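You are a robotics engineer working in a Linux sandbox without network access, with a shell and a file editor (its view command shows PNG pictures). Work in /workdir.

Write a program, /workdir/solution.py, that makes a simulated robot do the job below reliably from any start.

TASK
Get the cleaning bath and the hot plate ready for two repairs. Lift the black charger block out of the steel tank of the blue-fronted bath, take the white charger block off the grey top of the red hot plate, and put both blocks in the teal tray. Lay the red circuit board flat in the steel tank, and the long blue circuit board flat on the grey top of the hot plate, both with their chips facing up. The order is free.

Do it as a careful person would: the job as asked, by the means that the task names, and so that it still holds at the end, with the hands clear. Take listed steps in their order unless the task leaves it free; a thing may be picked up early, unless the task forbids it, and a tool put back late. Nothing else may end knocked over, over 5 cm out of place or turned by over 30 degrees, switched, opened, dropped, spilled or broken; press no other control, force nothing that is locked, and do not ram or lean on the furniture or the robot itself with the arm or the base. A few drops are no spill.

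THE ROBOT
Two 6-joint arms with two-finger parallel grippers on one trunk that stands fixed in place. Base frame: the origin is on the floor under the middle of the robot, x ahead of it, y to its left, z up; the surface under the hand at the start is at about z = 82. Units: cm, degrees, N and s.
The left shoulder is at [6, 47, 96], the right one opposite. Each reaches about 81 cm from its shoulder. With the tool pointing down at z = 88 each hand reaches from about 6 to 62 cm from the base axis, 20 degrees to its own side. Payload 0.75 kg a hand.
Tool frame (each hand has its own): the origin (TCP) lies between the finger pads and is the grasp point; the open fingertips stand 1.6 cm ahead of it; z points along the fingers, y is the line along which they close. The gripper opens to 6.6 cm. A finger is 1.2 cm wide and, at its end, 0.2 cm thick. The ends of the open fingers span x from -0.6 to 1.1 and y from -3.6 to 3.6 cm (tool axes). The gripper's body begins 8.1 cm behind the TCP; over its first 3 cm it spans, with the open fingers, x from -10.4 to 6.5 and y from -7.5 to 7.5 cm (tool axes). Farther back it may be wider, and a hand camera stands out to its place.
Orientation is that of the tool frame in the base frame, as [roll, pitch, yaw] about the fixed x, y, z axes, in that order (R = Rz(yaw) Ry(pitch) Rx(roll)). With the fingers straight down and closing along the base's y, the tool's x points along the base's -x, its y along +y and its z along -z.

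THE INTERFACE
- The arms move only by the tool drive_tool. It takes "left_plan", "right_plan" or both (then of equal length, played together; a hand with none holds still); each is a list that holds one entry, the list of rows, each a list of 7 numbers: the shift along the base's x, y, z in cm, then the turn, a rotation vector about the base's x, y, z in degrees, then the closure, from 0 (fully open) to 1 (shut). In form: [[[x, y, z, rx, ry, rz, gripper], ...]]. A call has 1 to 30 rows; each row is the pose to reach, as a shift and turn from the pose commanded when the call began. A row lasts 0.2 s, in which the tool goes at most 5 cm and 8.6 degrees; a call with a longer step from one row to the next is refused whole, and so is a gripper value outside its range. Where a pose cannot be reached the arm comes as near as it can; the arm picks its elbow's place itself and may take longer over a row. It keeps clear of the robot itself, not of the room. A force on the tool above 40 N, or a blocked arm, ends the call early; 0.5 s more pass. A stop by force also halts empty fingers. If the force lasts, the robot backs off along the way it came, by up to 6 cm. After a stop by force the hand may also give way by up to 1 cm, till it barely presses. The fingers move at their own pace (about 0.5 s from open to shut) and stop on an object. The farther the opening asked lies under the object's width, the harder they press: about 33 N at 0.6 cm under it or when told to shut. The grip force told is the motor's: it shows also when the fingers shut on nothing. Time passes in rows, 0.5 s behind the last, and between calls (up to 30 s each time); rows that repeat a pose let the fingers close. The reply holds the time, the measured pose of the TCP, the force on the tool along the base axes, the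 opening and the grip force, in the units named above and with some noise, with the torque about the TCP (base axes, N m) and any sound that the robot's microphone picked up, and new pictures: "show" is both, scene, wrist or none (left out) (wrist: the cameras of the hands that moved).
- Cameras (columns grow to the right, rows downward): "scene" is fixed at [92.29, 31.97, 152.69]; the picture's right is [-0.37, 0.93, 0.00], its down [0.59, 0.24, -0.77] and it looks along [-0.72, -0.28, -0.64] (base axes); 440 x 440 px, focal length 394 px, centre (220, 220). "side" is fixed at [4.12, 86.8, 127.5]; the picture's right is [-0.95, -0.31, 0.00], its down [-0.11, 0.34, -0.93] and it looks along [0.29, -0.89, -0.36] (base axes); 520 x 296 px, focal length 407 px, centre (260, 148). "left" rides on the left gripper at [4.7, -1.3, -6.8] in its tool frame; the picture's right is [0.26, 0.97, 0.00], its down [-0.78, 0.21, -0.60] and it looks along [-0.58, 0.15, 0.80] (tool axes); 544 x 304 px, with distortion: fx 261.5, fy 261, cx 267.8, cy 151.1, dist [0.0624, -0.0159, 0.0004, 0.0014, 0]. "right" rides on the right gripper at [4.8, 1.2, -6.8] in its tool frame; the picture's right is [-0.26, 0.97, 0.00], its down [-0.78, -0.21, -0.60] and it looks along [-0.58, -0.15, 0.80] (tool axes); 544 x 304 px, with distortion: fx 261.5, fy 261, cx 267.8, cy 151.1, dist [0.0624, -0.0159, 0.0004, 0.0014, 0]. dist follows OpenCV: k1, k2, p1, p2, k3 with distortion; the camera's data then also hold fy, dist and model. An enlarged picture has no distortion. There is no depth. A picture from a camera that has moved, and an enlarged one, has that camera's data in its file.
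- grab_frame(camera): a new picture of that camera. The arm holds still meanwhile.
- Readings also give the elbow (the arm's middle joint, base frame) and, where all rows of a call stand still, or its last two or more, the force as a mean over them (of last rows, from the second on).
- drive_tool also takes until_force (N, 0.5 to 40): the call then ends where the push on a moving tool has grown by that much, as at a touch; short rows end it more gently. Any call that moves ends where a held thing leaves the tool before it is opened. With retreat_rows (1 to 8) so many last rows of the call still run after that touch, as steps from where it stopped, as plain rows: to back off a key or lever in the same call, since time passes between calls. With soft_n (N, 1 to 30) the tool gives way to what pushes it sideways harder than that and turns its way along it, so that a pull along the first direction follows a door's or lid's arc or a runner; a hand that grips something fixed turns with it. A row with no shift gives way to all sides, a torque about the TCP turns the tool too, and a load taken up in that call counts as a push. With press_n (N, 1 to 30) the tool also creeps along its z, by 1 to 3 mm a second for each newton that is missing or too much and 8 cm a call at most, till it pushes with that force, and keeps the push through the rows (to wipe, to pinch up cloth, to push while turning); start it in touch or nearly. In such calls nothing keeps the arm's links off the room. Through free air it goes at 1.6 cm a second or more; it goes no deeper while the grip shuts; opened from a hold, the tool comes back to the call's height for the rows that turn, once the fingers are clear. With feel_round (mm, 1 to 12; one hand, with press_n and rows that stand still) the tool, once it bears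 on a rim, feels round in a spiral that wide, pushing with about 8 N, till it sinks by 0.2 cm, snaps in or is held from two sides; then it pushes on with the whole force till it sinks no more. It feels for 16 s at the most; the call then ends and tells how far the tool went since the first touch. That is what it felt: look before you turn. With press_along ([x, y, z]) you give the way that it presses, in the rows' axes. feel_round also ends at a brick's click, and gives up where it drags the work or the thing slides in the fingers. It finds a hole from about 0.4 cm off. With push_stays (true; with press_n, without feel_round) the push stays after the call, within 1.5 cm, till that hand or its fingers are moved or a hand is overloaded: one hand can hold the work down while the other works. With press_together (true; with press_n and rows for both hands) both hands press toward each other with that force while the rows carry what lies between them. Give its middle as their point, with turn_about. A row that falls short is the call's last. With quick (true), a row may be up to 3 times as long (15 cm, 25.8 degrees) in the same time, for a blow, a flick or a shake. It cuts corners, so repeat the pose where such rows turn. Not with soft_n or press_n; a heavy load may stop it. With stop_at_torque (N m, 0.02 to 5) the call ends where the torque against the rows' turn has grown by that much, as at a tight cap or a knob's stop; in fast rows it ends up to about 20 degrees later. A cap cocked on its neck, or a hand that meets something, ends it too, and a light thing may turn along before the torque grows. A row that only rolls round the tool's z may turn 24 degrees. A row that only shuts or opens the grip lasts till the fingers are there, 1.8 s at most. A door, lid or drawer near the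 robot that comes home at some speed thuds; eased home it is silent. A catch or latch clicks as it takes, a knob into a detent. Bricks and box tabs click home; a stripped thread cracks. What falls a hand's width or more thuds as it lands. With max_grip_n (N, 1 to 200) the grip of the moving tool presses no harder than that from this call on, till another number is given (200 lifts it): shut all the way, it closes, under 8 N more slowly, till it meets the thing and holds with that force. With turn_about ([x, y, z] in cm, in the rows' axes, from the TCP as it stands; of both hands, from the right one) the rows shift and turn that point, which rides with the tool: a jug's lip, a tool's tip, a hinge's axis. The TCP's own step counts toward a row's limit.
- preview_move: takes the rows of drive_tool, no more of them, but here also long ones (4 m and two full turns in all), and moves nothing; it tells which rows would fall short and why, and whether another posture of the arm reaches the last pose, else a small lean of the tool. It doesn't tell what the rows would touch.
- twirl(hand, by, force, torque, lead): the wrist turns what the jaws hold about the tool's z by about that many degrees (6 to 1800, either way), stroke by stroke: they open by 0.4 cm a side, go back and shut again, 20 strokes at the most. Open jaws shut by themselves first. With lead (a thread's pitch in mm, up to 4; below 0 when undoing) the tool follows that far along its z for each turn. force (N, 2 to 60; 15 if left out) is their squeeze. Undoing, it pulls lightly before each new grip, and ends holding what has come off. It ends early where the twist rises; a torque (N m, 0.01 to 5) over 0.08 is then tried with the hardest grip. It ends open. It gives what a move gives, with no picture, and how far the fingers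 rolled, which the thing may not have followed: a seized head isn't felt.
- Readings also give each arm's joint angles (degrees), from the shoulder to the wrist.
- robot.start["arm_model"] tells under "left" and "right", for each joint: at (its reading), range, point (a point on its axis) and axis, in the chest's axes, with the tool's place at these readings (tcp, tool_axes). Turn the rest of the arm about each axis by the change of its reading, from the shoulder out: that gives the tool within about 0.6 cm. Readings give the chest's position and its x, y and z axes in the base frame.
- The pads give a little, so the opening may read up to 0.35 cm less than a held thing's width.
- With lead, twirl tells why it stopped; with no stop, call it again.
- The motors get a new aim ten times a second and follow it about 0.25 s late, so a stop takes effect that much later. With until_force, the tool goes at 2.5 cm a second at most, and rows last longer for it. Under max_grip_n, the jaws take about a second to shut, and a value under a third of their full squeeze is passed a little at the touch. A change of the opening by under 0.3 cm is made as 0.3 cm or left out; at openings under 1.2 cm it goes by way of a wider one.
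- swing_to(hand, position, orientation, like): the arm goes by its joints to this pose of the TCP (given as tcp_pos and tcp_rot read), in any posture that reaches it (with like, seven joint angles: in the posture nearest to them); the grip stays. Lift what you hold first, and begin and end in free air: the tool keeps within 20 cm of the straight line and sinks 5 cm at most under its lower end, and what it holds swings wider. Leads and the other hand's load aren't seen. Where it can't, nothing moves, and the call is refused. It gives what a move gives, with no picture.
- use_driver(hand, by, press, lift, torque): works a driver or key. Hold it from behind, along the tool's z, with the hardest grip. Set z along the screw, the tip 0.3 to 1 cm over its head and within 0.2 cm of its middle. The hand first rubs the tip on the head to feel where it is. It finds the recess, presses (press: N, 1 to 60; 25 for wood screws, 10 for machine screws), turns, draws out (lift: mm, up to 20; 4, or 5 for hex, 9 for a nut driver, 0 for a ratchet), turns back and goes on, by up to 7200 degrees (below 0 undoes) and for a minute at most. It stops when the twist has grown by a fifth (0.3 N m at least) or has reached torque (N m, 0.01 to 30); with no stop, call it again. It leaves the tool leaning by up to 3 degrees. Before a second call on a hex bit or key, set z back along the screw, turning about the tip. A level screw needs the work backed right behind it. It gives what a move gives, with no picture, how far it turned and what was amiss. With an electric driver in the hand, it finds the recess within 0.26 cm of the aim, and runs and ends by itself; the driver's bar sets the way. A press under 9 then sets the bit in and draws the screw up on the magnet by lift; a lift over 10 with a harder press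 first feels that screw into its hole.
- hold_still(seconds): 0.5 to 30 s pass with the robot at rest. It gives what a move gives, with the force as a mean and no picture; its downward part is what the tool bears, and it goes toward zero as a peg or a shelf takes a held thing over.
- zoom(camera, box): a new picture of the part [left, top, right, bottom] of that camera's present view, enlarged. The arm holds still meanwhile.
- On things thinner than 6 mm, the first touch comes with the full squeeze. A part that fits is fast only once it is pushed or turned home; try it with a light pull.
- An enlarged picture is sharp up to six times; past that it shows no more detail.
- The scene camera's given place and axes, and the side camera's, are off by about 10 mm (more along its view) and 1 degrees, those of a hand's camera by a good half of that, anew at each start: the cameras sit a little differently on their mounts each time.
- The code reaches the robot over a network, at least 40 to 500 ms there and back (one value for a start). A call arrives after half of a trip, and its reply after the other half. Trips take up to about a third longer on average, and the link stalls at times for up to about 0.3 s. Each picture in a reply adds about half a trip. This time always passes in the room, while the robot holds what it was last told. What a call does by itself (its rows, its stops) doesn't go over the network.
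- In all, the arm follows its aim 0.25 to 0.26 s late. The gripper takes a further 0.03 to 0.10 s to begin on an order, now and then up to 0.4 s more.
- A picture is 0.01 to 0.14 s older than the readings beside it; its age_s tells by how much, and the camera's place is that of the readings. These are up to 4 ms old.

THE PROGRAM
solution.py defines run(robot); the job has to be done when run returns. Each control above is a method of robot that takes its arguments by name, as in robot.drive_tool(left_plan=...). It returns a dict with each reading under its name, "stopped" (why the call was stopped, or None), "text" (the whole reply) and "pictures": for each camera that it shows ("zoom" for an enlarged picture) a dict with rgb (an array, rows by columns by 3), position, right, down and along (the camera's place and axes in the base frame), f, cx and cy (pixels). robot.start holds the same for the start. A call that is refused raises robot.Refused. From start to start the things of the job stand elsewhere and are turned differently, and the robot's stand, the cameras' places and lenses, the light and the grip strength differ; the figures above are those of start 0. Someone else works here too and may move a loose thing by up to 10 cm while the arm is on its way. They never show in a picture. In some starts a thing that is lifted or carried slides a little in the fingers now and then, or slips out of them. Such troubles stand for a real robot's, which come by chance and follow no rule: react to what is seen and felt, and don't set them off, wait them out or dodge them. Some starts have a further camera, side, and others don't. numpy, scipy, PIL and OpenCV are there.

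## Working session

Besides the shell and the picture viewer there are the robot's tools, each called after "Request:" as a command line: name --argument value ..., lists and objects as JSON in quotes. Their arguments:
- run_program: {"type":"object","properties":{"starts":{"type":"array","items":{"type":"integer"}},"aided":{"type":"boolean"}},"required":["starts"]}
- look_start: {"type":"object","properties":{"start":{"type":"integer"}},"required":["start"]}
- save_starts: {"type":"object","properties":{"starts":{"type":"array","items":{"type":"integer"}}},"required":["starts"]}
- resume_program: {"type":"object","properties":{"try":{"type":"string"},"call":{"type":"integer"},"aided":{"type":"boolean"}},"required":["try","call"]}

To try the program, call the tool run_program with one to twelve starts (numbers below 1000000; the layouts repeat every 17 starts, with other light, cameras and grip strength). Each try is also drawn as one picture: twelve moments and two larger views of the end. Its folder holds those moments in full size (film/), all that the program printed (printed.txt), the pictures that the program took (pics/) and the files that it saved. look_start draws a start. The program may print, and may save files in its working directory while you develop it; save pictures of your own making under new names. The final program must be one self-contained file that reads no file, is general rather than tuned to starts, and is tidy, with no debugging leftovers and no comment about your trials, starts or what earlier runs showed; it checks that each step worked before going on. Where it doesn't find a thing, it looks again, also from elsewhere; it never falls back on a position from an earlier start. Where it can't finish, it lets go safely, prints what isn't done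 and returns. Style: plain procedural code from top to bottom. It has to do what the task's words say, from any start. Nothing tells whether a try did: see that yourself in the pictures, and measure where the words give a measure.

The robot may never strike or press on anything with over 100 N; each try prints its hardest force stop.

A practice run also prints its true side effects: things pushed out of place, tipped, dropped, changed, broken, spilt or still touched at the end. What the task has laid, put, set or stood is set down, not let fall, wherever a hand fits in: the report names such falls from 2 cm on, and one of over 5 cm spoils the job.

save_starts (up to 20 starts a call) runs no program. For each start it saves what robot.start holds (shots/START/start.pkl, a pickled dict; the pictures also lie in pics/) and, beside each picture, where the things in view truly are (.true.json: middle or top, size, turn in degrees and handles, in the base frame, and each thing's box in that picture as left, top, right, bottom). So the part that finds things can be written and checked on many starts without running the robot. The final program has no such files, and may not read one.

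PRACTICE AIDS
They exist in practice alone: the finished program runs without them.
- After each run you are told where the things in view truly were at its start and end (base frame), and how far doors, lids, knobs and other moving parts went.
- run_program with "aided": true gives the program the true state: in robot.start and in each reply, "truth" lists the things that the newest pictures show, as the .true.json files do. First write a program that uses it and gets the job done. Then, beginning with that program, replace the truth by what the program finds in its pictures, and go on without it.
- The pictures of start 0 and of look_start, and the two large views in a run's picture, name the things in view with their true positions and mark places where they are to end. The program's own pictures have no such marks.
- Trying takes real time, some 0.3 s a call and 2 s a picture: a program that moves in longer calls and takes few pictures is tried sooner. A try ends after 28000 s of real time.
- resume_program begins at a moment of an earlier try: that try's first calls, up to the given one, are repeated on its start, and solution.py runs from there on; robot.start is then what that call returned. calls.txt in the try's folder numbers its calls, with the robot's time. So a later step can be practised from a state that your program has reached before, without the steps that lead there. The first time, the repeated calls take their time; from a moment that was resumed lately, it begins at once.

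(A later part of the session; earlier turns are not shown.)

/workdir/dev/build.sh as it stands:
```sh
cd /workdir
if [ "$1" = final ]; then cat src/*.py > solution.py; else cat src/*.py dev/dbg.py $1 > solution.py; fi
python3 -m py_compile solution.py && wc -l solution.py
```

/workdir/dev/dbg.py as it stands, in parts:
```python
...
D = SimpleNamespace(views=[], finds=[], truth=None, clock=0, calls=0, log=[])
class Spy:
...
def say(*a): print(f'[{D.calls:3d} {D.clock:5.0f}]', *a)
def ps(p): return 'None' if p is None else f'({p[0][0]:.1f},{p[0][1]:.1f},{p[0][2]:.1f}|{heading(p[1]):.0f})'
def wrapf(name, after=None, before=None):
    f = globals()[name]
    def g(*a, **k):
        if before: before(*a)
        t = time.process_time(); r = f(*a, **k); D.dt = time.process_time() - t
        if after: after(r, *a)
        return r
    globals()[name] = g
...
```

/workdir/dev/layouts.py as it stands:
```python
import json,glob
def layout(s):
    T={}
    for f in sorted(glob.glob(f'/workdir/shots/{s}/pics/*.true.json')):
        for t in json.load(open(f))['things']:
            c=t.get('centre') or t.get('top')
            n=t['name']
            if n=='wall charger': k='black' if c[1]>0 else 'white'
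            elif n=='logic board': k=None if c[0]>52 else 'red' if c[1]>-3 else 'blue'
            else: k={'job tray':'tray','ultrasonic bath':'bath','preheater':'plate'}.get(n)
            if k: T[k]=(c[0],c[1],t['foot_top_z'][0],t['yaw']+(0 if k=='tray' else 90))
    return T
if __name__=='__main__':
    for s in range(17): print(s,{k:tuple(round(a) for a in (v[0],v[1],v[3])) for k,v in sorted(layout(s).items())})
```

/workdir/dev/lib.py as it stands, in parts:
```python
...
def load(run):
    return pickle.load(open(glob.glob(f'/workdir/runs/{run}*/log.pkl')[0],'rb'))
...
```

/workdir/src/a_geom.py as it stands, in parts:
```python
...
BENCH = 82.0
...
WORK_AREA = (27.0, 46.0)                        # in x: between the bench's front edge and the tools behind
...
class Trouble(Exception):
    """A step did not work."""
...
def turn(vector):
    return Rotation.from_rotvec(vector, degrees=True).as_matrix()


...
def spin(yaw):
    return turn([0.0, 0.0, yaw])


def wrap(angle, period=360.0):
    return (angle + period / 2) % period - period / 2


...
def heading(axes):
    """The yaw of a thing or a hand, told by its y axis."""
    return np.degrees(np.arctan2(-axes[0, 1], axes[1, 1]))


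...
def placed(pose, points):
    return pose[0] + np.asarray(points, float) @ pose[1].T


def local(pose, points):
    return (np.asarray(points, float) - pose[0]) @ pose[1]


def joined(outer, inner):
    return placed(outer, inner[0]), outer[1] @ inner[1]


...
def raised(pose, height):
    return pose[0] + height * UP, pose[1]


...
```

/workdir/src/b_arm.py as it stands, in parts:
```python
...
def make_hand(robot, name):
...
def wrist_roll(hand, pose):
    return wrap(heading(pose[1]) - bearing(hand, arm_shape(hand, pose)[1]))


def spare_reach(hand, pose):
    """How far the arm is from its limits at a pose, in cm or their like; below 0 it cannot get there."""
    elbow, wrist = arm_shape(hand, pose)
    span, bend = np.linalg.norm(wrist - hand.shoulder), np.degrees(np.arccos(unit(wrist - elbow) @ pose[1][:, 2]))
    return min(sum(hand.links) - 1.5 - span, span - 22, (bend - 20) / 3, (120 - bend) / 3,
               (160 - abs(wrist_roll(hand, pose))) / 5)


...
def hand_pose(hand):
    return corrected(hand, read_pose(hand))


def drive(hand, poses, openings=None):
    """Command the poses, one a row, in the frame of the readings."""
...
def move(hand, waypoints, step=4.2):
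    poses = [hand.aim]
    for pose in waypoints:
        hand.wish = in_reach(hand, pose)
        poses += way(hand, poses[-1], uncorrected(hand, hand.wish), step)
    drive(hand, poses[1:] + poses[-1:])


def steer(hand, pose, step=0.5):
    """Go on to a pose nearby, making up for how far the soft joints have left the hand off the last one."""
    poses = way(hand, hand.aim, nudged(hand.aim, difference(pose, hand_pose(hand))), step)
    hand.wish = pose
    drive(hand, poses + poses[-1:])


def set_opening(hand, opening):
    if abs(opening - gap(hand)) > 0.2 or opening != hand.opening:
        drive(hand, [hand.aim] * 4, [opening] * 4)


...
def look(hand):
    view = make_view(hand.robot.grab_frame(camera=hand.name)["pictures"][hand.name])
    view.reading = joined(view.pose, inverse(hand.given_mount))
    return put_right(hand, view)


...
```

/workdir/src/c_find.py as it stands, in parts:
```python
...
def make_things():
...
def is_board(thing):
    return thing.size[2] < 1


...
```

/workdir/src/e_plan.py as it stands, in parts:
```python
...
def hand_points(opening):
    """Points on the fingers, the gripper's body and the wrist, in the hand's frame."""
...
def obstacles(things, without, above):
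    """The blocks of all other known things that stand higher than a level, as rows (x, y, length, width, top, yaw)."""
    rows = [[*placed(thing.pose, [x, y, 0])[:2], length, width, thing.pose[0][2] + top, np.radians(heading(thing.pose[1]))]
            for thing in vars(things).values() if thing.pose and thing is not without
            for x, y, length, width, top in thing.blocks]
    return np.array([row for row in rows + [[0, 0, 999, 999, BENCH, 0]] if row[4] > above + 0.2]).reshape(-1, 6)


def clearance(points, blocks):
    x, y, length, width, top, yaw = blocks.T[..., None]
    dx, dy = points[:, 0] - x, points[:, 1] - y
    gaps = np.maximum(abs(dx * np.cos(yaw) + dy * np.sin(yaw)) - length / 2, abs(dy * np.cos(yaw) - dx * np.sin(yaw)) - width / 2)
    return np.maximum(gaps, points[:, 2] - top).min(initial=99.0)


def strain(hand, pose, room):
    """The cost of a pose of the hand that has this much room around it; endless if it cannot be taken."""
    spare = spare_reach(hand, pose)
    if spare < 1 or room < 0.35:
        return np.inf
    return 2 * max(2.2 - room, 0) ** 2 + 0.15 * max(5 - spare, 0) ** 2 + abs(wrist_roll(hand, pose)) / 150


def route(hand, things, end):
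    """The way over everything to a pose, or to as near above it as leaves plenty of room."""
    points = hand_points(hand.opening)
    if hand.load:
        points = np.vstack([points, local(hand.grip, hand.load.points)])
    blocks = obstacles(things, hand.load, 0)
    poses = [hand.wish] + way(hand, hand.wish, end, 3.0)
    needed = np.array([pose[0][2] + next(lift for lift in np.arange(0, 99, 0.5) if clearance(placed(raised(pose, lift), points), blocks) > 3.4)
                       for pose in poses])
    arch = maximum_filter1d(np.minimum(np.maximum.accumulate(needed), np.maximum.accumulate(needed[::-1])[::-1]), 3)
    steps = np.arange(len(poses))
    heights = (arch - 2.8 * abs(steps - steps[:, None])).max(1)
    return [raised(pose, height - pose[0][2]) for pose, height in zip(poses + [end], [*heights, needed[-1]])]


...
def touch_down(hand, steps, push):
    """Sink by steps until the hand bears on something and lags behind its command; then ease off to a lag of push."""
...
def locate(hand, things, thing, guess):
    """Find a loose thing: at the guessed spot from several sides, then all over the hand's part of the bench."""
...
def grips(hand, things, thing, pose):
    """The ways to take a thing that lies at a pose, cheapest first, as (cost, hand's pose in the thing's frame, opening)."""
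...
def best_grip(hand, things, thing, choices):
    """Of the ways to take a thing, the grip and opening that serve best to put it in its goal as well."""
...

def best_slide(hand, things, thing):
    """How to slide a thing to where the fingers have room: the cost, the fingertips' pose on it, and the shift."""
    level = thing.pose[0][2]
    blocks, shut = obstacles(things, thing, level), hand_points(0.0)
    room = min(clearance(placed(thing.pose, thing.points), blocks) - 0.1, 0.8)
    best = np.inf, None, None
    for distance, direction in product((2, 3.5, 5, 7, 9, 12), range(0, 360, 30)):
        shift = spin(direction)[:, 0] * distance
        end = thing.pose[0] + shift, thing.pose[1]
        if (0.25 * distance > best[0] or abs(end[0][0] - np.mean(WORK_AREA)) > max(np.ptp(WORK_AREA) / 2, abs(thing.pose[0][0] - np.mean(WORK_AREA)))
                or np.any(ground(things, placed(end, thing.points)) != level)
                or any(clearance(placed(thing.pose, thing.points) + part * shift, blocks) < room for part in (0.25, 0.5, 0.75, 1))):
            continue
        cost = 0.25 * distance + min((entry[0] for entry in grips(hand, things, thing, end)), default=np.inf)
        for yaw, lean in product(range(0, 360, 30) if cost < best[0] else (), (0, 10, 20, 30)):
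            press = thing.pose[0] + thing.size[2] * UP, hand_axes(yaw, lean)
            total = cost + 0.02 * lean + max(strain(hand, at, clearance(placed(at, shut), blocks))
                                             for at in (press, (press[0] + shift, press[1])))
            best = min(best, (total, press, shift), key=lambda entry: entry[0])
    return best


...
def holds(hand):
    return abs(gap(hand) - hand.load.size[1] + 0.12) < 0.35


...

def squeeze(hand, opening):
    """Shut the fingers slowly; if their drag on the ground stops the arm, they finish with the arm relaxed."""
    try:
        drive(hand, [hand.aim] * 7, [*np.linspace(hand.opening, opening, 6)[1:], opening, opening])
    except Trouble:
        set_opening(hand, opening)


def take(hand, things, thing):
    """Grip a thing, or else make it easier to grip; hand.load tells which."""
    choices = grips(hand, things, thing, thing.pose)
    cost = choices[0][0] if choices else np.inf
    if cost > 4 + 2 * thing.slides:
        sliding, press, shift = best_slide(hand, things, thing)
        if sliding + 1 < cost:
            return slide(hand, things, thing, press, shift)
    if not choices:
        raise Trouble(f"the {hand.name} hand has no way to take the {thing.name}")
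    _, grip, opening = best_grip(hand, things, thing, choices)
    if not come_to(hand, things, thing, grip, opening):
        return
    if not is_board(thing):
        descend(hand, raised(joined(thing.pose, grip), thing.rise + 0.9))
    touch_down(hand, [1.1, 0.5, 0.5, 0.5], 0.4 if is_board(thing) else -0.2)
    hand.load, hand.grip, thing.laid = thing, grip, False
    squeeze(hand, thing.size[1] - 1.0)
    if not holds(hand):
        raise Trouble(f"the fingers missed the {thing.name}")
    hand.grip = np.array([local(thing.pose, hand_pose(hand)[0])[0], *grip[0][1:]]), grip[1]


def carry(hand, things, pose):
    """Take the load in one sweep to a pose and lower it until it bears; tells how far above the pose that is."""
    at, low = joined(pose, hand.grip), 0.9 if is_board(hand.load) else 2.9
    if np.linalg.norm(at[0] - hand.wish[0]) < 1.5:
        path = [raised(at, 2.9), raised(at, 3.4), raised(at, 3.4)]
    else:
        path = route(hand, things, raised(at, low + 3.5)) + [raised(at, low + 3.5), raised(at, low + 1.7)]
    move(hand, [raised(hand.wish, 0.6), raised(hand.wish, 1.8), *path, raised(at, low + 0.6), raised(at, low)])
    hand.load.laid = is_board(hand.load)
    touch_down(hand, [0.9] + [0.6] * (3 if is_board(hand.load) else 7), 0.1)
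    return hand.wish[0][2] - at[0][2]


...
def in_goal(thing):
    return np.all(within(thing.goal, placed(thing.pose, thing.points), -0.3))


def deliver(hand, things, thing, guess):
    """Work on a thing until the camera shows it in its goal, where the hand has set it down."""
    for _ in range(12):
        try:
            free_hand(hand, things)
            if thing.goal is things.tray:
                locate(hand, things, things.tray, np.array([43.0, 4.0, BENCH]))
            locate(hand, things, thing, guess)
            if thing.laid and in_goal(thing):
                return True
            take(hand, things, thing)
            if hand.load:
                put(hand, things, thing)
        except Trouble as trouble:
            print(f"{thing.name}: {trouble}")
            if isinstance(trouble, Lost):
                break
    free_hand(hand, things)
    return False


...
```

```bash
cd /workdir && cp -r src src_v2 && python3 - <<'E'
p='src/e_plan.py'; s=open(p).read()
s=s.replace('''def route(hand, things, end):
    """The way over everything to a pose, or to as near above it as leaves plenty of room."""''','''def route(hand, things, end, room=3.4):
    """The way over everything to a pose, or to as near above it as leaves this much room."""''')
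s=s.replace("points), blocks) > 3.4)","points), blocks) > room)")
s=s.replace('''def best_slide(''','''def best_prop(hand, things, thing):
    """The best pose for the board in the hand to lean in, with one end on the bench and the other on the tray's rim."""
    tray, blocks = things.tray, obstacles(things, thing, BENCH)
    fingers, foot = hand_points(thing.size[1] + 1.1), thing.points[thing.points[:, 0] < -1]
    best = np.inf, None
    for side, part, flip in product((0, 90, 270), np.linspace(-1, 1, 9), (0, 180)):
        depth, length = tray.size[:2] if side == 0 else tray.size[1::-1]
        facing = spin(heading(tray.pose[1]) + side)
        slope = (tray.pose[0] + facing @ [-depth / 2 - 2.5, part * (length / 2 - 3.5), 1.7], facing @ turn([0, -20.5, 0]))
        pose = slope[0], slope[1] @ spin(flip)
        at = raised(pose, -1.5)[0], pose[1] @ hand.grip[1]
        if placed(slope, foot)[:, 0].min() > WORK_AREA[0] - 2:
            cost = strain(hand, at, clearance(np.vstack([placed(at, fingers), placed(slope, foot)]), blocks)) + 0.5 * part ** 2
            cost += np.linalg.norm(at[0] - hand.wish[0]) / 12 + abs(wrist_roll(hand, at) - wrist_roll(hand, hand.wish)) / 60
            best = min(best, (cost, pose), key=lambda entry: entry[0])
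    return best[1]


def best_slide(''')
s=s.replace('''def carry(''','''def take_deeper(hand, things, thing):
    """Lean a board, held by the very fingertips, on the tray's rim and grip it again well inside the fingers."""
    pose = best_prop(hand, things, thing)
    if pose is None:
        return
    if thing.pose[0][2] == BENCH:
        pose = raised(pose, hand.wish[0][2] - BENCH)
    at = joined(pose, hand.grip)
    try:
        move(hand, [raised(hand.wish, 0.6), *route(hand, things, raised(at, 1.2), 1.0)])
        steer(hand, raised(at, 0.3))
    except Trouble:
        if holds(hand) or np.linalg.norm(hand.wish[0] - at[0]) > 2.5:
            raise
    set_opening(hand, thing.size[1] + 1.1)
    hand.grip = np.zeros(3), hand.grip[1]
    steer(hand, raised(joined(pose, hand.grip), -0.6))
    touch_down(hand, [1.1, 0.5, 0.5], -0.2)
    squeeze(hand, thing)


def carry(''')
old=s[s.index("def squeeze("):s.index("def take(")]
new='''def squeeze(hand, thing):
    """Shut the fingers slowly on a thing; if their drag on the ground stops the arm, they finish with the arm relaxed."""
    opening = thing.size[1] - 1.0
    try:
        drive(hand, [hand.aim] * 7, [*np.linspace(hand.opening, opening, 6)[1:], opening, opening])
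    except Trouble:
        set_opening(hand, opening)
    if not holds(hand):
        raise Trouble(f"the fingers missed the {thing.name}")


'''
s=s.replace(old,new)
s=s.replace('''    squeeze(hand, thing.size[1] - 1.0)
    if not holds(hand):
        raise Trouble(f"the fingers missed the {thing.name}")
    hand.grip = np.array([local(thing.pose, hand_pose(hand)[0])[0], *grip[0][1:]]), grip[1]
''','''    squeeze(hand, thing)
    hand.grip = np.array([local(thing.pose, hand_pose(hand)[0])[0], *grip[0][1:]]), grip[1]
    if is_board(thing) and not in_goal(thing):
        take_deeper(hand, things, thing)
''')
s=s.replace('''            if thing.goal is things.tray:
                locate(hand, things, things.tray, np.array([43.0, 4.0, BENCH]))
''','''            if thing.goal is things.tray or not thing.laid:
                locate(hand, things, things.tray, np.array([43.0, 4.0, BENCH]))
''')
open(p,'w').write(s)
p='dev/dbg.py'; s=open(p).read()
s=s.replace("#EXTRA\n","""wrapf('best_prop', lambda r, h, ts, t: say('prop', ps(r), r and ps(joined(r, h.grip)), 'from', ps(h.wish)))
def _deep(r, h, ts, t):
    if 'PEEK' in globals(): look(h); say('DEEP', ps(hand_pose(h)), [(x['centre'], x['tilt']) for x in D.truth if x['name'] == 'logic board' and x['tilt'] > 3])
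wrapf('take_deeper', _deep)
""")
open(p,'w').write(s)
E
cat > dev/t_prop.py <<'E'
exec(open('/workdir/dev/off.py').read())
from layouts import layout
for s in range(17):
    st=pickle.load(open(f'/workdir/shots/{s}/start.pkl','rb')); rb=SimpleNamespace(start=st)
    H={n:make_hand(rb,n) for n in('left','right')}; T=make_things(); L=layout(s); L.setdefault('bath',(36.8,33,82,0))
    for k,v in L.items(): getattr(T,k).pose=(np.array([v[0],v[1],82.0]),spin(v[3] if k!='tray' else wrap(v[3],180)))
    T.white.pose=placed(T.tray.pose,[0,-3.8,.4]),spin(70); T.black.pose=placed(T.tray.pose,[0,4.5,.4]),spin(-40); out=f'{s:2d}'
    for k in('blue','red'):
        th=getattr(T,k); h=H['left' if k=='red' else 'right']; g=grips(h,T,th,th.pose)
        if not g: out+=' | no grip'; th.pose=None; continue
        c,h.grip,op=best_grip(h,T,th,g); h.wish=joined(th.pose,h.grip); h.load=th; h.opening=3.6
        p=best_prop(h,T,th); at=joined(p,h.grip); r=route(h,T,raised(at,1.2),1.0)
        rm=clearance(placed(raised((p[0],at[1]),-1.5),hand_points(5.7)),obstacles(T,th,82))
        out+=f' | {k} take {g[0][0]:.1f} {h.wish[0][:2].round()} {heading(h.wish[1]):4.0f} -> {p[0][:2].round()} {heading(at[1]):4.0f} room {rm:.1f} sp {spare_reach(h,at):.0f} n {len(r)} top {max(q[0][2] for q in r)-82:.1f} end {r[-1][0][2]-at[0][2]:.1f}'
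        th.pose=None
    print(out)
E
python3 dev/t_prop.py; echo "PEEK=1" > dev/x_peek.py; sh dev/build.sh dev/x_peek.py
```

```text
 0 | blue take 4.1 [29. -7.]  166 -> [42. -2.]   92 room 2.0 sp 5 n 15 top 3.8 end 1.2 | no grip
 1 | blue take 0.2 [ 32. -13.]   71 -> [45. -8.]   90 room 2.0 sp 8 n 8 top 3.0 end 1.2 | red take 0.5 [32.  7.] -125 -> [37.  5.]  180 room 2.0 sp 8 n 13 top 3.3 end 1.2
 2 | blue take 0.0 [27. -8.]   64 -> [40. -8.]   90 room 2.0 sp 9 n 9 top 3.6 end 1.2 | red take 1.5 [28.  8.]  -72 -> [32.  7.]   -0 room 2.0 sp 10 n 15 top 3.7 end 1.2
 3 | blue take 2.4 [ 31. -10.]  177 -> [40. -8.]   90 room 2.0 sp 10 n 17 top 3.9 end 1.2 | red take 0.2 [27.  4.]  -89 -> [32.  5.]   -0 room 2.0 sp 11 n 17 top 3.2 end 1.2
 4 | blue take 1.4 [ 31. -16.]  156 -> [ 40. -12.]   90 room 2.0 sp 9 n 14 top 3.5 end 1.2 | red take 1.3 [28.  4.] -108 -> [32.  2.]  180 room 2.0 sp 9 n 15 top 3.4 end 1.2
 5 | blue take 2.5 [ 33. -12.]   54 -> [41. -7.]   86 room 2.0 sp 10 n 10 top 3.7 end 1.2 | red take 2.2 [30. 11.]  -87 -> [33.  8.]   -4 room 2.0 sp 9 n 16 top 3.5 end 1.2
 6 | blue take 6.0 [ 29. -13.]   24 -> [32.  2.]   -0 room 2.0 sp 6 n 8 top 3.5 end 1.2 | red take 0.6 [27. 10.]   27 -> [32.  7.]   -0 room 2.0 sp 10 n 9 top 3.3 end 1.2
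 7 | blue take 0.3 [31. -9.]   95 -> [45. -8.]   90 room 2.0 sp 8 n 7 top 3.2 end 1.2 | red take 0.4 [33.  8.]    8 -> [37.  7.]   -0 room 2.0 sp 11 n 6 top 3.2 end 1.2
 8 | blue take 0.6 [ 27. -12.]  144 -> [40. -8.]   90 room 2.0 sp 9 n 12 top 3.5 end 1.2 | red take 0.3 [27.  7.]  -11 -> [32.  7.]   -0 room 2.0 sp 10 n 7 top 3.2 end 1.2
 9 | blue take 6.6 [ 33. -15.]   30 -> [37.  0.]   -0 room 2.0 sp 6 n 9 top 3.2 end 1.2 | red take 0.5 [32. 10.]   46 -> [37.  7.]   -0 room 2.0 sp 11 n 11 top 3.5 end 1.2
10 | no grip | red take 3.1 [28.  3.] -115 -> [32.  3.]  180 room 2.0 sp 10 n 14 top 3.7 end 1.2
11 | blue take 0.1 [30. -8.]   48 -> [42. -6.]   89 room 2.0 sp 9 n 11 top 3.6 end 1.2 | red take 0.3 [28.  9.] -103 -> [34.  6.]  179 room 2.0 sp 8 n 16 top 3.4 end 1.2
12 | blue take 2.2 [ 27. -12.]   10 -> [40. -2.]   85 room 2.0 sp 8 n 15 top 3.0 end 1.2 | red take 0.1 [26.  3.]  -87 -> [33. 10.]   -5 room 2.0 sp 9 n 16 top 3.4 end 1.2
13 | blue take 2.5 [ 37. -12.]  137 -> [40. -8.]   90 room 2.0 sp 10 n 12 top 3.7 end 1.2 | red take 0.3 [27. 12.]  -19 -> [32.  8.]   -0 room 2.0 sp 10 n 8 top 3.5 end 1.2
14 | blue take 1.9 [ 43. -11.]  143 -> [46. -8.]   90 room 2.0 sp 7 n 12 top 3.6 end 1.2 | red take 3.3 [33.  9.]  -66 -> [37.  7.]   -0 room 2.0 sp 10 n 14 top 3.7 end 1.2
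15 | no grip | red take 8.9 [29.  9.]  -33 -> [32.  3.]   -0 room 1.6 sp 9 n 10 top 6.0 end 1.2
16 | blue take 1.8 [ 36. -12.]   70 -> [45. -8.]   90 room 2.0 sp 7 n 8 top 3.6 end 1.2 | red take 0.3 [31. 13.] -101 -> [37.  7.]  180 room 2.0 sp 8 n 16 top 3.4 end 1.2
1111 solution.py
```

```bash
cd /workdir; ls; wc -l src/*.py; cat src/a_geom.py src/b_arm.py
```

```text
__pycache__
dev
pics
runs
shots
solution.py
src
src_v1
src_v2
start0
  140 src/a_geom.py
  201 src/b_arm.py
  206 src/c_find.py
   52 src/d_board.py
  447 src/e_plan.py
 1046 total
"""Clear the cleaning bath and the hot plate, and lay a circuit board in each.

All lengths are in cm and all angles in degrees, in the robot's base frame.  A pose is a pair (place, axes).
The pose of a hand is that of the point between its two fingertip edges.
"""
from itertools import product
from types import SimpleNamespace

import cv2
import numpy as np
from scipy.ndimage import map_coordinates, maximum_filter1d
from scipy.optimize import least_squares
from scipy.spatial.transform import Rotation

BENCH = 82.0
UP = np.array([0.0, 0.0, 1.0])
TIP = np.array([0.3, 0.0, 1.6])                 # the middle of the fingertip edges in the tool frame
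OPEN = 6.6
FINGERS_DOWN = np.diag([-1.0, 1.0, -1.0])

WORK_AREA = (27.0, 46.0)                        # in x: between the bench's front edge and the tools behind
BACK = 57.0                                     # nothing of the job lies farther off than this
BOARD_RINGS = np.array([[-4.43, -1.86, 0.16], [4.43, -1.86, 0.16], [4.43, 1.86, 0.16], [-4.43, 1.86, 0.16]])


class Trouble(Exception):
    """A step did not work."""


class Lost(Trouble):
    """A thing was not found."""


# ---------------------------------------------------------------- geometry

def turn(vector):
    return Rotation.from_rotvec(vector, degrees=True).as_matrix()


def turn_vector(matrix):
    return Rotation.from_matrix(matrix).as_rotvec(degrees=True)


def spin(yaw):
    return turn([0.0, 0.0, yaw])


def wrap(angle, period=360.0):
    return (angle + period / 2) % period - period / 2


def unit(vector):
    return vector / np.linalg.norm(vector, axis=-1, keepdims=True)


def heading(axes):
    """The yaw of a thing or a hand, told by its y axis."""
    return np.degrees(np.arctan2(-axes[0, 1], axes[1, 1]))


def hand_axes(yaw, lean=0.0):
    """Fingers down with the camera looking along yaw; a lean swings the fingertips that way."""
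    return spin(yaw) @ turn([0.0, -lean, 0.0]) @ FINGERS_DOWN


def inverse(pose):
    return -pose[0] @ pose[1], pose[1].T


def placed(pose, points):
    return pose[0] + np.asarray(points, float) @ pose[1].T


def local(pose, points):
    return (np.asarray(points, float) - pose[0]) @ pose[1]


def joined(outer, inner):
    return placed(outer, inner[0]), outer[1] @ inner[1]


def relative(outer, pose):
    return local(outer, pose[0]), outer[1].T @ pose[1]


def nudged(pose, change):
    """The pose shifted by change[:3] and turned about its own place by change[3:]."""
    return pose[0] + change[:3], turn(change[3:]) @ pose[1]


def difference(pose, other):
    return np.r_[pose[0] - other[0], turn_vector(pose[1] @ other[1].T)]


def raised(pose, height):
    return pose[0] + height * UP, pose[1]


# ---------------------------------------------------------------- cameras

def make_view(picture):
    axes = np.array([picture["right"], picture["down"], picture["along"]], float).T
    return SimpleNamespace(
        rgb=np.asarray(picture["rgb"], np.float32),
        pose=(np.array(picture["position"], float), Rotation.from_matrix(axes).as_matrix()),
        focal=np.array([picture["f"], picture.get("fy", picture["f"])], float),
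        centre=np.array([picture["cx"], picture["cy"]], float) - 0.5,
        dist=np.array(picture.get("dist", np.zeros(5)), float),
        clear=np.ones(picture["rgb"].shape[:2], np.float32))


def project(view, points, pose=None):
    """The pixels of points; those behind the camera land far outside the picture."""
    seen = local(pose or view.pose, points)
    x, y = (np.clip(seen[..., i] / np.maximum(seen[..., 2], 0.01), -1.7, 1.7) for i in (0, 1))
    k1, k2, p1, p2 = view.dist[:4]
    r2 = np.minimum(x * x + y * y, 2.5)
    radial = 1 + k1 * r2 + k2 * r2 * r2
    bent = np.stack([x * radial + 2 * p1 * x * y + p2 * (r2 + 2 * x * x),
                     y * radial + p1 * (r2 + 2 * y * y) + 2 * p2 * x * y], -1)
    return np.where(seen[..., 2:] > 0.5, bent * view.focal + view.centre, -999.0)


def sample(image, pixels, order=1):
    return map_coordinates(image, [pixels[..., 1], pixels[..., 0]], order=order)


def grid(size, scale):
    """Points of a plane, scale to the cm, around its middle."""
    counts = [2 * int(round(side * scale / 2)) + 1 for side in size]
    x, y = np.meshgrid(*[(np.arange(n) - n // 2) / scale for n in counts])
    return np.stack([x, y, np.zeros_like(x)], -1)


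def top_view(view, points):
    """The colours that the camera sees at a grid of points, and where it sees them at all."""
    pixels = project(view, points).astype(np.float32)
    return (cv2.remap(view.rgb, pixels, None, cv2.INTER_CUBIC, borderMode=cv2.BORDER_REPLICATE),
            cv2.remap(view.clear, pixels, None, cv2.INTER_LINEAR) > 0.99)



# ---------------------------------------------------------------- the arms

def make_hand(robot, name):
    model = robot.start["arm_model"][name]
    points = np.array(model["point"])
    hand = SimpleNamespace(
        robot=robot, name=name, side=1 if name == "left" else -1, reply=robot.start, opening=OPEN,
        shoulder=points[1] + robot.start["chest position"],
        links=[np.linalg.norm(a - b) for a, b in ((points[3], points[1]), (points[5], points[3]))],
        length=np.linalg.norm(points[5] - model["tcp"]) + TIP[2],
        flaws=np.zeros(13), load=None, grip=None)
    hand.aim = hand.wish = read_pose(hand)
    hand.mount = hand.given_mount = relative(hand.aim, make_view(robot.start["pictures"][name]).pose)
    return hand


def read_pose(hand):
    axes = Rotation.from_euler("xyz", hand.reply[hand.name + "_tcp_rot"], degrees=True).as_matrix()
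    return hand.reply[hand.name + "_tcp_pos"] + axes @ TIP, axes


def gap(hand):
    return hand.reply[hand.name + "_finger_gap"]


def bearing(hand, point):
    return np.degrees(np.arctan2(point[1] - hand.shoulder[1], point[0] - hand.shoulder[0]))


def arm_shape(hand, pose):
    """Elbow and wrist for a pose of the hand."""
    wrist = pose[0] - hand.length * pose[1][:, 2]
    out = wrist - hand.shoulder
    span, (upper, fore) = np.linalg.norm(out), hand.links
    rise = np.arcsin(out[2] / span) + np.arccos(np.clip((span ** 2 + upper ** 2 - fore ** 2) / (2 * span * upper), -1, 1))
    return hand.shoulder + upper * (np.cos(rise) * unit(out * [1, 1, 0]) + np.sin(rise) * UP), wrist


def wrist_roll(hand, pose):
    return wrap(heading(pose[1]) - bearing(hand, arm_shape(hand, pose)[1]))


def spare_reach(hand, pose):
    """How far the arm is from its limits at a pose, in cm or their like; below 0 it cannot get there."""
    elbow, wrist = arm_shape(hand, pose)
    span, bend = np.linalg.norm(wrist - hand.shoulder), np.degrees(np.arccos(unit(wrist - elbow) @ pose[1][:, 2]))
    return min(sum(hand.links) - 1.5 - span, span - 22, (bend - 20) / 3, (120 - bend) / 3,
               (160 - abs(wrist_roll(hand, pose))) / 5)


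def flaw_effects(hand, pose):
    """How each flaw (six joint offsets, the tool's shift and turn, the stand's height) moves the hand."""
    elbow, wrist = arm_shape(hand, pose)
    across, forearm, tool = spin(bearing(hand, wrist))[:, 1], unit(wrist - elbow), pose[1][:, 2]
    axes = np.array([UP, across, across, forearm, unit(np.cross(forearm, tool)), tool])
    points = np.array([hand.shoulder, hand.shoulder, elbow, wrist, wrist, wrist])
    effects = np.zeros((6, 13))
    effects[:3, :6], effects[3:, :6] = np.radians(np.cross(axes, pose[0] - points)).T, axes.T
    effects[:3, 6:9], effects[3:, 9:12], effects[2, 12] = pose[1], pose[1], 1.0
    return effects


def corrected(hand, pose):
    """The true pose of a hand that reads this one."""
    return nudged(pose, flaw_effects(hand, pose) @ hand.flaws)


def uncorrected(hand, pose):
    guess = nudged(pose, -flaw_effects(hand, pose) @ hand.flaws)
    return nudged(pose, -flaw_effects(hand, guess) @ hand.flaws)


def hand_pose(hand):
    return corrected(hand, read_pose(hand))


def drive(hand, poses, openings=None):
    """Command the poses, one a row, in the frame of the readings."""
    steps = list(zip(poses, openings or [hand.opening] * len(poses)))
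    for first in range(0, len(steps), 30):
        part, tcp = steps[first:first + 30], placed(hand.aim, -TIP)
        rows = [np.r_[placed(pose, -TIP) - tcp, turn_vector(pose[1] @ hand.aim[1].T), 1 - opening / OPEN].tolist()
                for pose, opening in part]
        hand.reply = hand.robot.drive_tool(**{hand.name + "_plan": [rows]})
        hand.aim, hand.opening = part[-1]
        astray = np.linalg.norm(difference(read_pose(hand), hand.aim) * [1, 1, 1, 0.3, 0.3, 0.3]) > 4.5
        if hand.reply["stopped"] or "out of reach" in hand.reply["text"] or astray:
            hand.aim, hand.wish = read_pose(hand), hand_pose(hand)
            raise Trouble(f"the {hand.name} hand fell short of its aim ({hand.reply['stopped'] or 'out of reach'})")


def way(hand, start, end, step):
    """Poses along a straight line; the hand turns the way round that its wrist allows."""
    yaws = [wrist_roll(hand, pose) + bearing(hand, arm_shape(hand, pose)[1]) for pose in (start, end)]
    twist = yaws[1] - yaws[0]
    rest = turn_vector(spin(-twist) @ end[1] @ start[1].T)
    count = int(max(np.linalg.norm(end[0] - start[0]) / step, (abs(twist) + np.linalg.norm(rest)) / min(2.5 * step, 8.4))) + 1
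    return [(start[0] + part * (end[0] - start[0]), spin(part * twist) @ turn(part * rest) @ start[1])
            for part in np.arange(1, count + 1) / count]


def in_reach(hand, pose):
    """The pose, drawn in toward the shoulder if the arm cannot stretch that far."""
    inward = unit((hand.shoulder - pose[0]) * [1, 1, 0])
    choices = ((pose[0] + distance * inward, pose[1]) for distance in np.arange(0, 15, 0.5))
    return next((choice for choice in choices if spare_reach(hand, uncorrected(hand, choice)) > -0.5), pose)


def move(hand, waypoints, step=4.2):
    poses = [hand.aim]
    for pose in waypoints:
        hand.wish = in_reach(hand, pose)
        poses += way(hand, poses[-1], uncorrected(hand, hand.wish), step)
    drive(hand, poses[1:] + poses[-1:])


def steer(hand, pose, step=0.5):
    """Go on to a pose nearby, making up for how far the soft joints have left the hand off the last one."""
    poses = way(hand, hand.aim, nudged(hand.aim, difference(pose, hand_pose(hand))), step)
    hand.wish = pose
    drive(hand, poses + poses[-1:])


def set_opening(hand, opening):
    if abs(opening - gap(hand)) > 0.2 or opening != hand.opening:
        drive(hand, [hand.aim] * 4, [opening] * 4)


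# ---------------------------------------------------------------- the hand cameras

def finger_edges():
    """Points along the three straight edges that outline each open fingertip, and the edges' directions."""
    edges = []
    for side in (-1, 1):
        near, far = (np.array([x, side * (OPEN / 2 - 0.012), 0.0]) for x in (0.49, -0.49))
        back = near + [0.0, side * 0.22, 0.0]
        own = [(far + [-0.877, side * 0.245, -2.5], far), (far, near), (back, back + [0.52, side * 1.08, -2.5])]
        edges += own if side < 0 else [edge[::-1] for edge in own]
    parts = np.linspace(0.08, 0.92, 12)
    return (np.array([start + part * (end - start) for start, end in edges for part in parts]),
            np.array([end - start for start, end in edges for _ in parts]))


def find_mount(hand, views):
    """Find how the camera sits on the hand from the outline of the open fingers; tells what share of it fits."""
    view, (points, runs) = views[0], finger_edges()
    bright = cv2.GaussianBlur(np.max([each.rgb.max(2) for each in views], axis=0), (0, 0), 0.8)
    along = project(view, points + 0.01 * runs, hand.given_mount) - project(view, points, hand.given_mount)
    normals = unit(np.c_[-along[:, 1], along[:, 0]])
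    steps = np.arange(-2.0, 2.01, 0.1)
    shifts = np.stack(np.meshgrid(steps, steps, steps[::3]), -1).reshape(-1, 1, 3)
    pixels = project(view, points - shifts, hand.given_mount)
    outside, inside = (sample(bright, pixels + side * 2.5 * normals) + 20 for side in (1, -1))
    contrast = np.minimum(np.log(outside / inside), 0.6).mean(1)
    change = np.r_[shifts[contrast.argmax(), 0], 0.0, 0.0, 0.0]
    for width in (4, 3, 2):
        offsets = np.arange(-width, width + 0.01, 0.1)
        pixels = project(view, points, nudged(hand.given_mount, change))
        slope = np.gradient(sample(bright, pixels[:, None] + offsets[:, None] * normals[:, None], 3), axis=1)
        found, sharp = pixels + offsets[slope.argmax(1), None] * normals, slope.max(1) > 0.4

        def misses(change):
            off = project(view, points, nudged(hand.given_mount, change)) - found
            return np.r_[(off * normals).sum(1)[sharp], 0.8 * change[3:]]

        fit = least_squares(misses, change, loss="cauchy", f_scale=0.4)
        change = fit.x
    hand.mount = nudged(hand.given_mount, change)
    return np.sum(abs(fit.fun[:-3]) < 0.7) / len(points)


def free_of_fingers(hand, view):
    """1 where the fingers and their load leave the picture free."""
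    clear = np.ones(view.rgb.shape[:2], np.uint8)
    rows, columns = clear.shape
    shapes = [project(view, local(hand.grip, hand.load.points * 1.15), hand.mount)] if hand.load else []
    for side in (-1, 1):
        corners = [[x, side * (gap(hand) / 2 - 0.1 + y), -height] for height, xs, ys in
                   ((-0.1, (-0.6, 0.6), (0.0, 0.45)), (5.0, (-2.4, 1.7), (0.3, 2.7))) for x in xs for y in ys]
        seen = local(hand.mount, corners)
        pixels = seen[:, :2] / seen[:, 2:] * view.focal + view.centre
        shapes += [np.vstack([pixels, project(view, corners[:4], hand.mount)]),
                   np.vstack([pixels[4:], [[columns * (side > 0), rows], [pixels[4, 0], 1.2 * rows]]])]
    for shape in shapes:
        cv2.fillConvexPoly(clear, cv2.convexHull(shape[shape[:, 0] != -999].astype(np.int32)), 0)
    return clear.astype(np.float32)


def look(hand):
    view = make_view(hand.robot.grab_frame(camera=hand.name)["pictures"][hand.name])
    view.reading = joined(view.pose, inverse(hand.given_mount))
    return put_right(hand, view)


def put_right(hand, view):
    """Give a view the camera's true place, as far as it is known by now."""
    view.pose = joined(corrected(hand, view.reading), hand.mount)
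    view.clear = free_of_fingers(hand, view)
    return view
```

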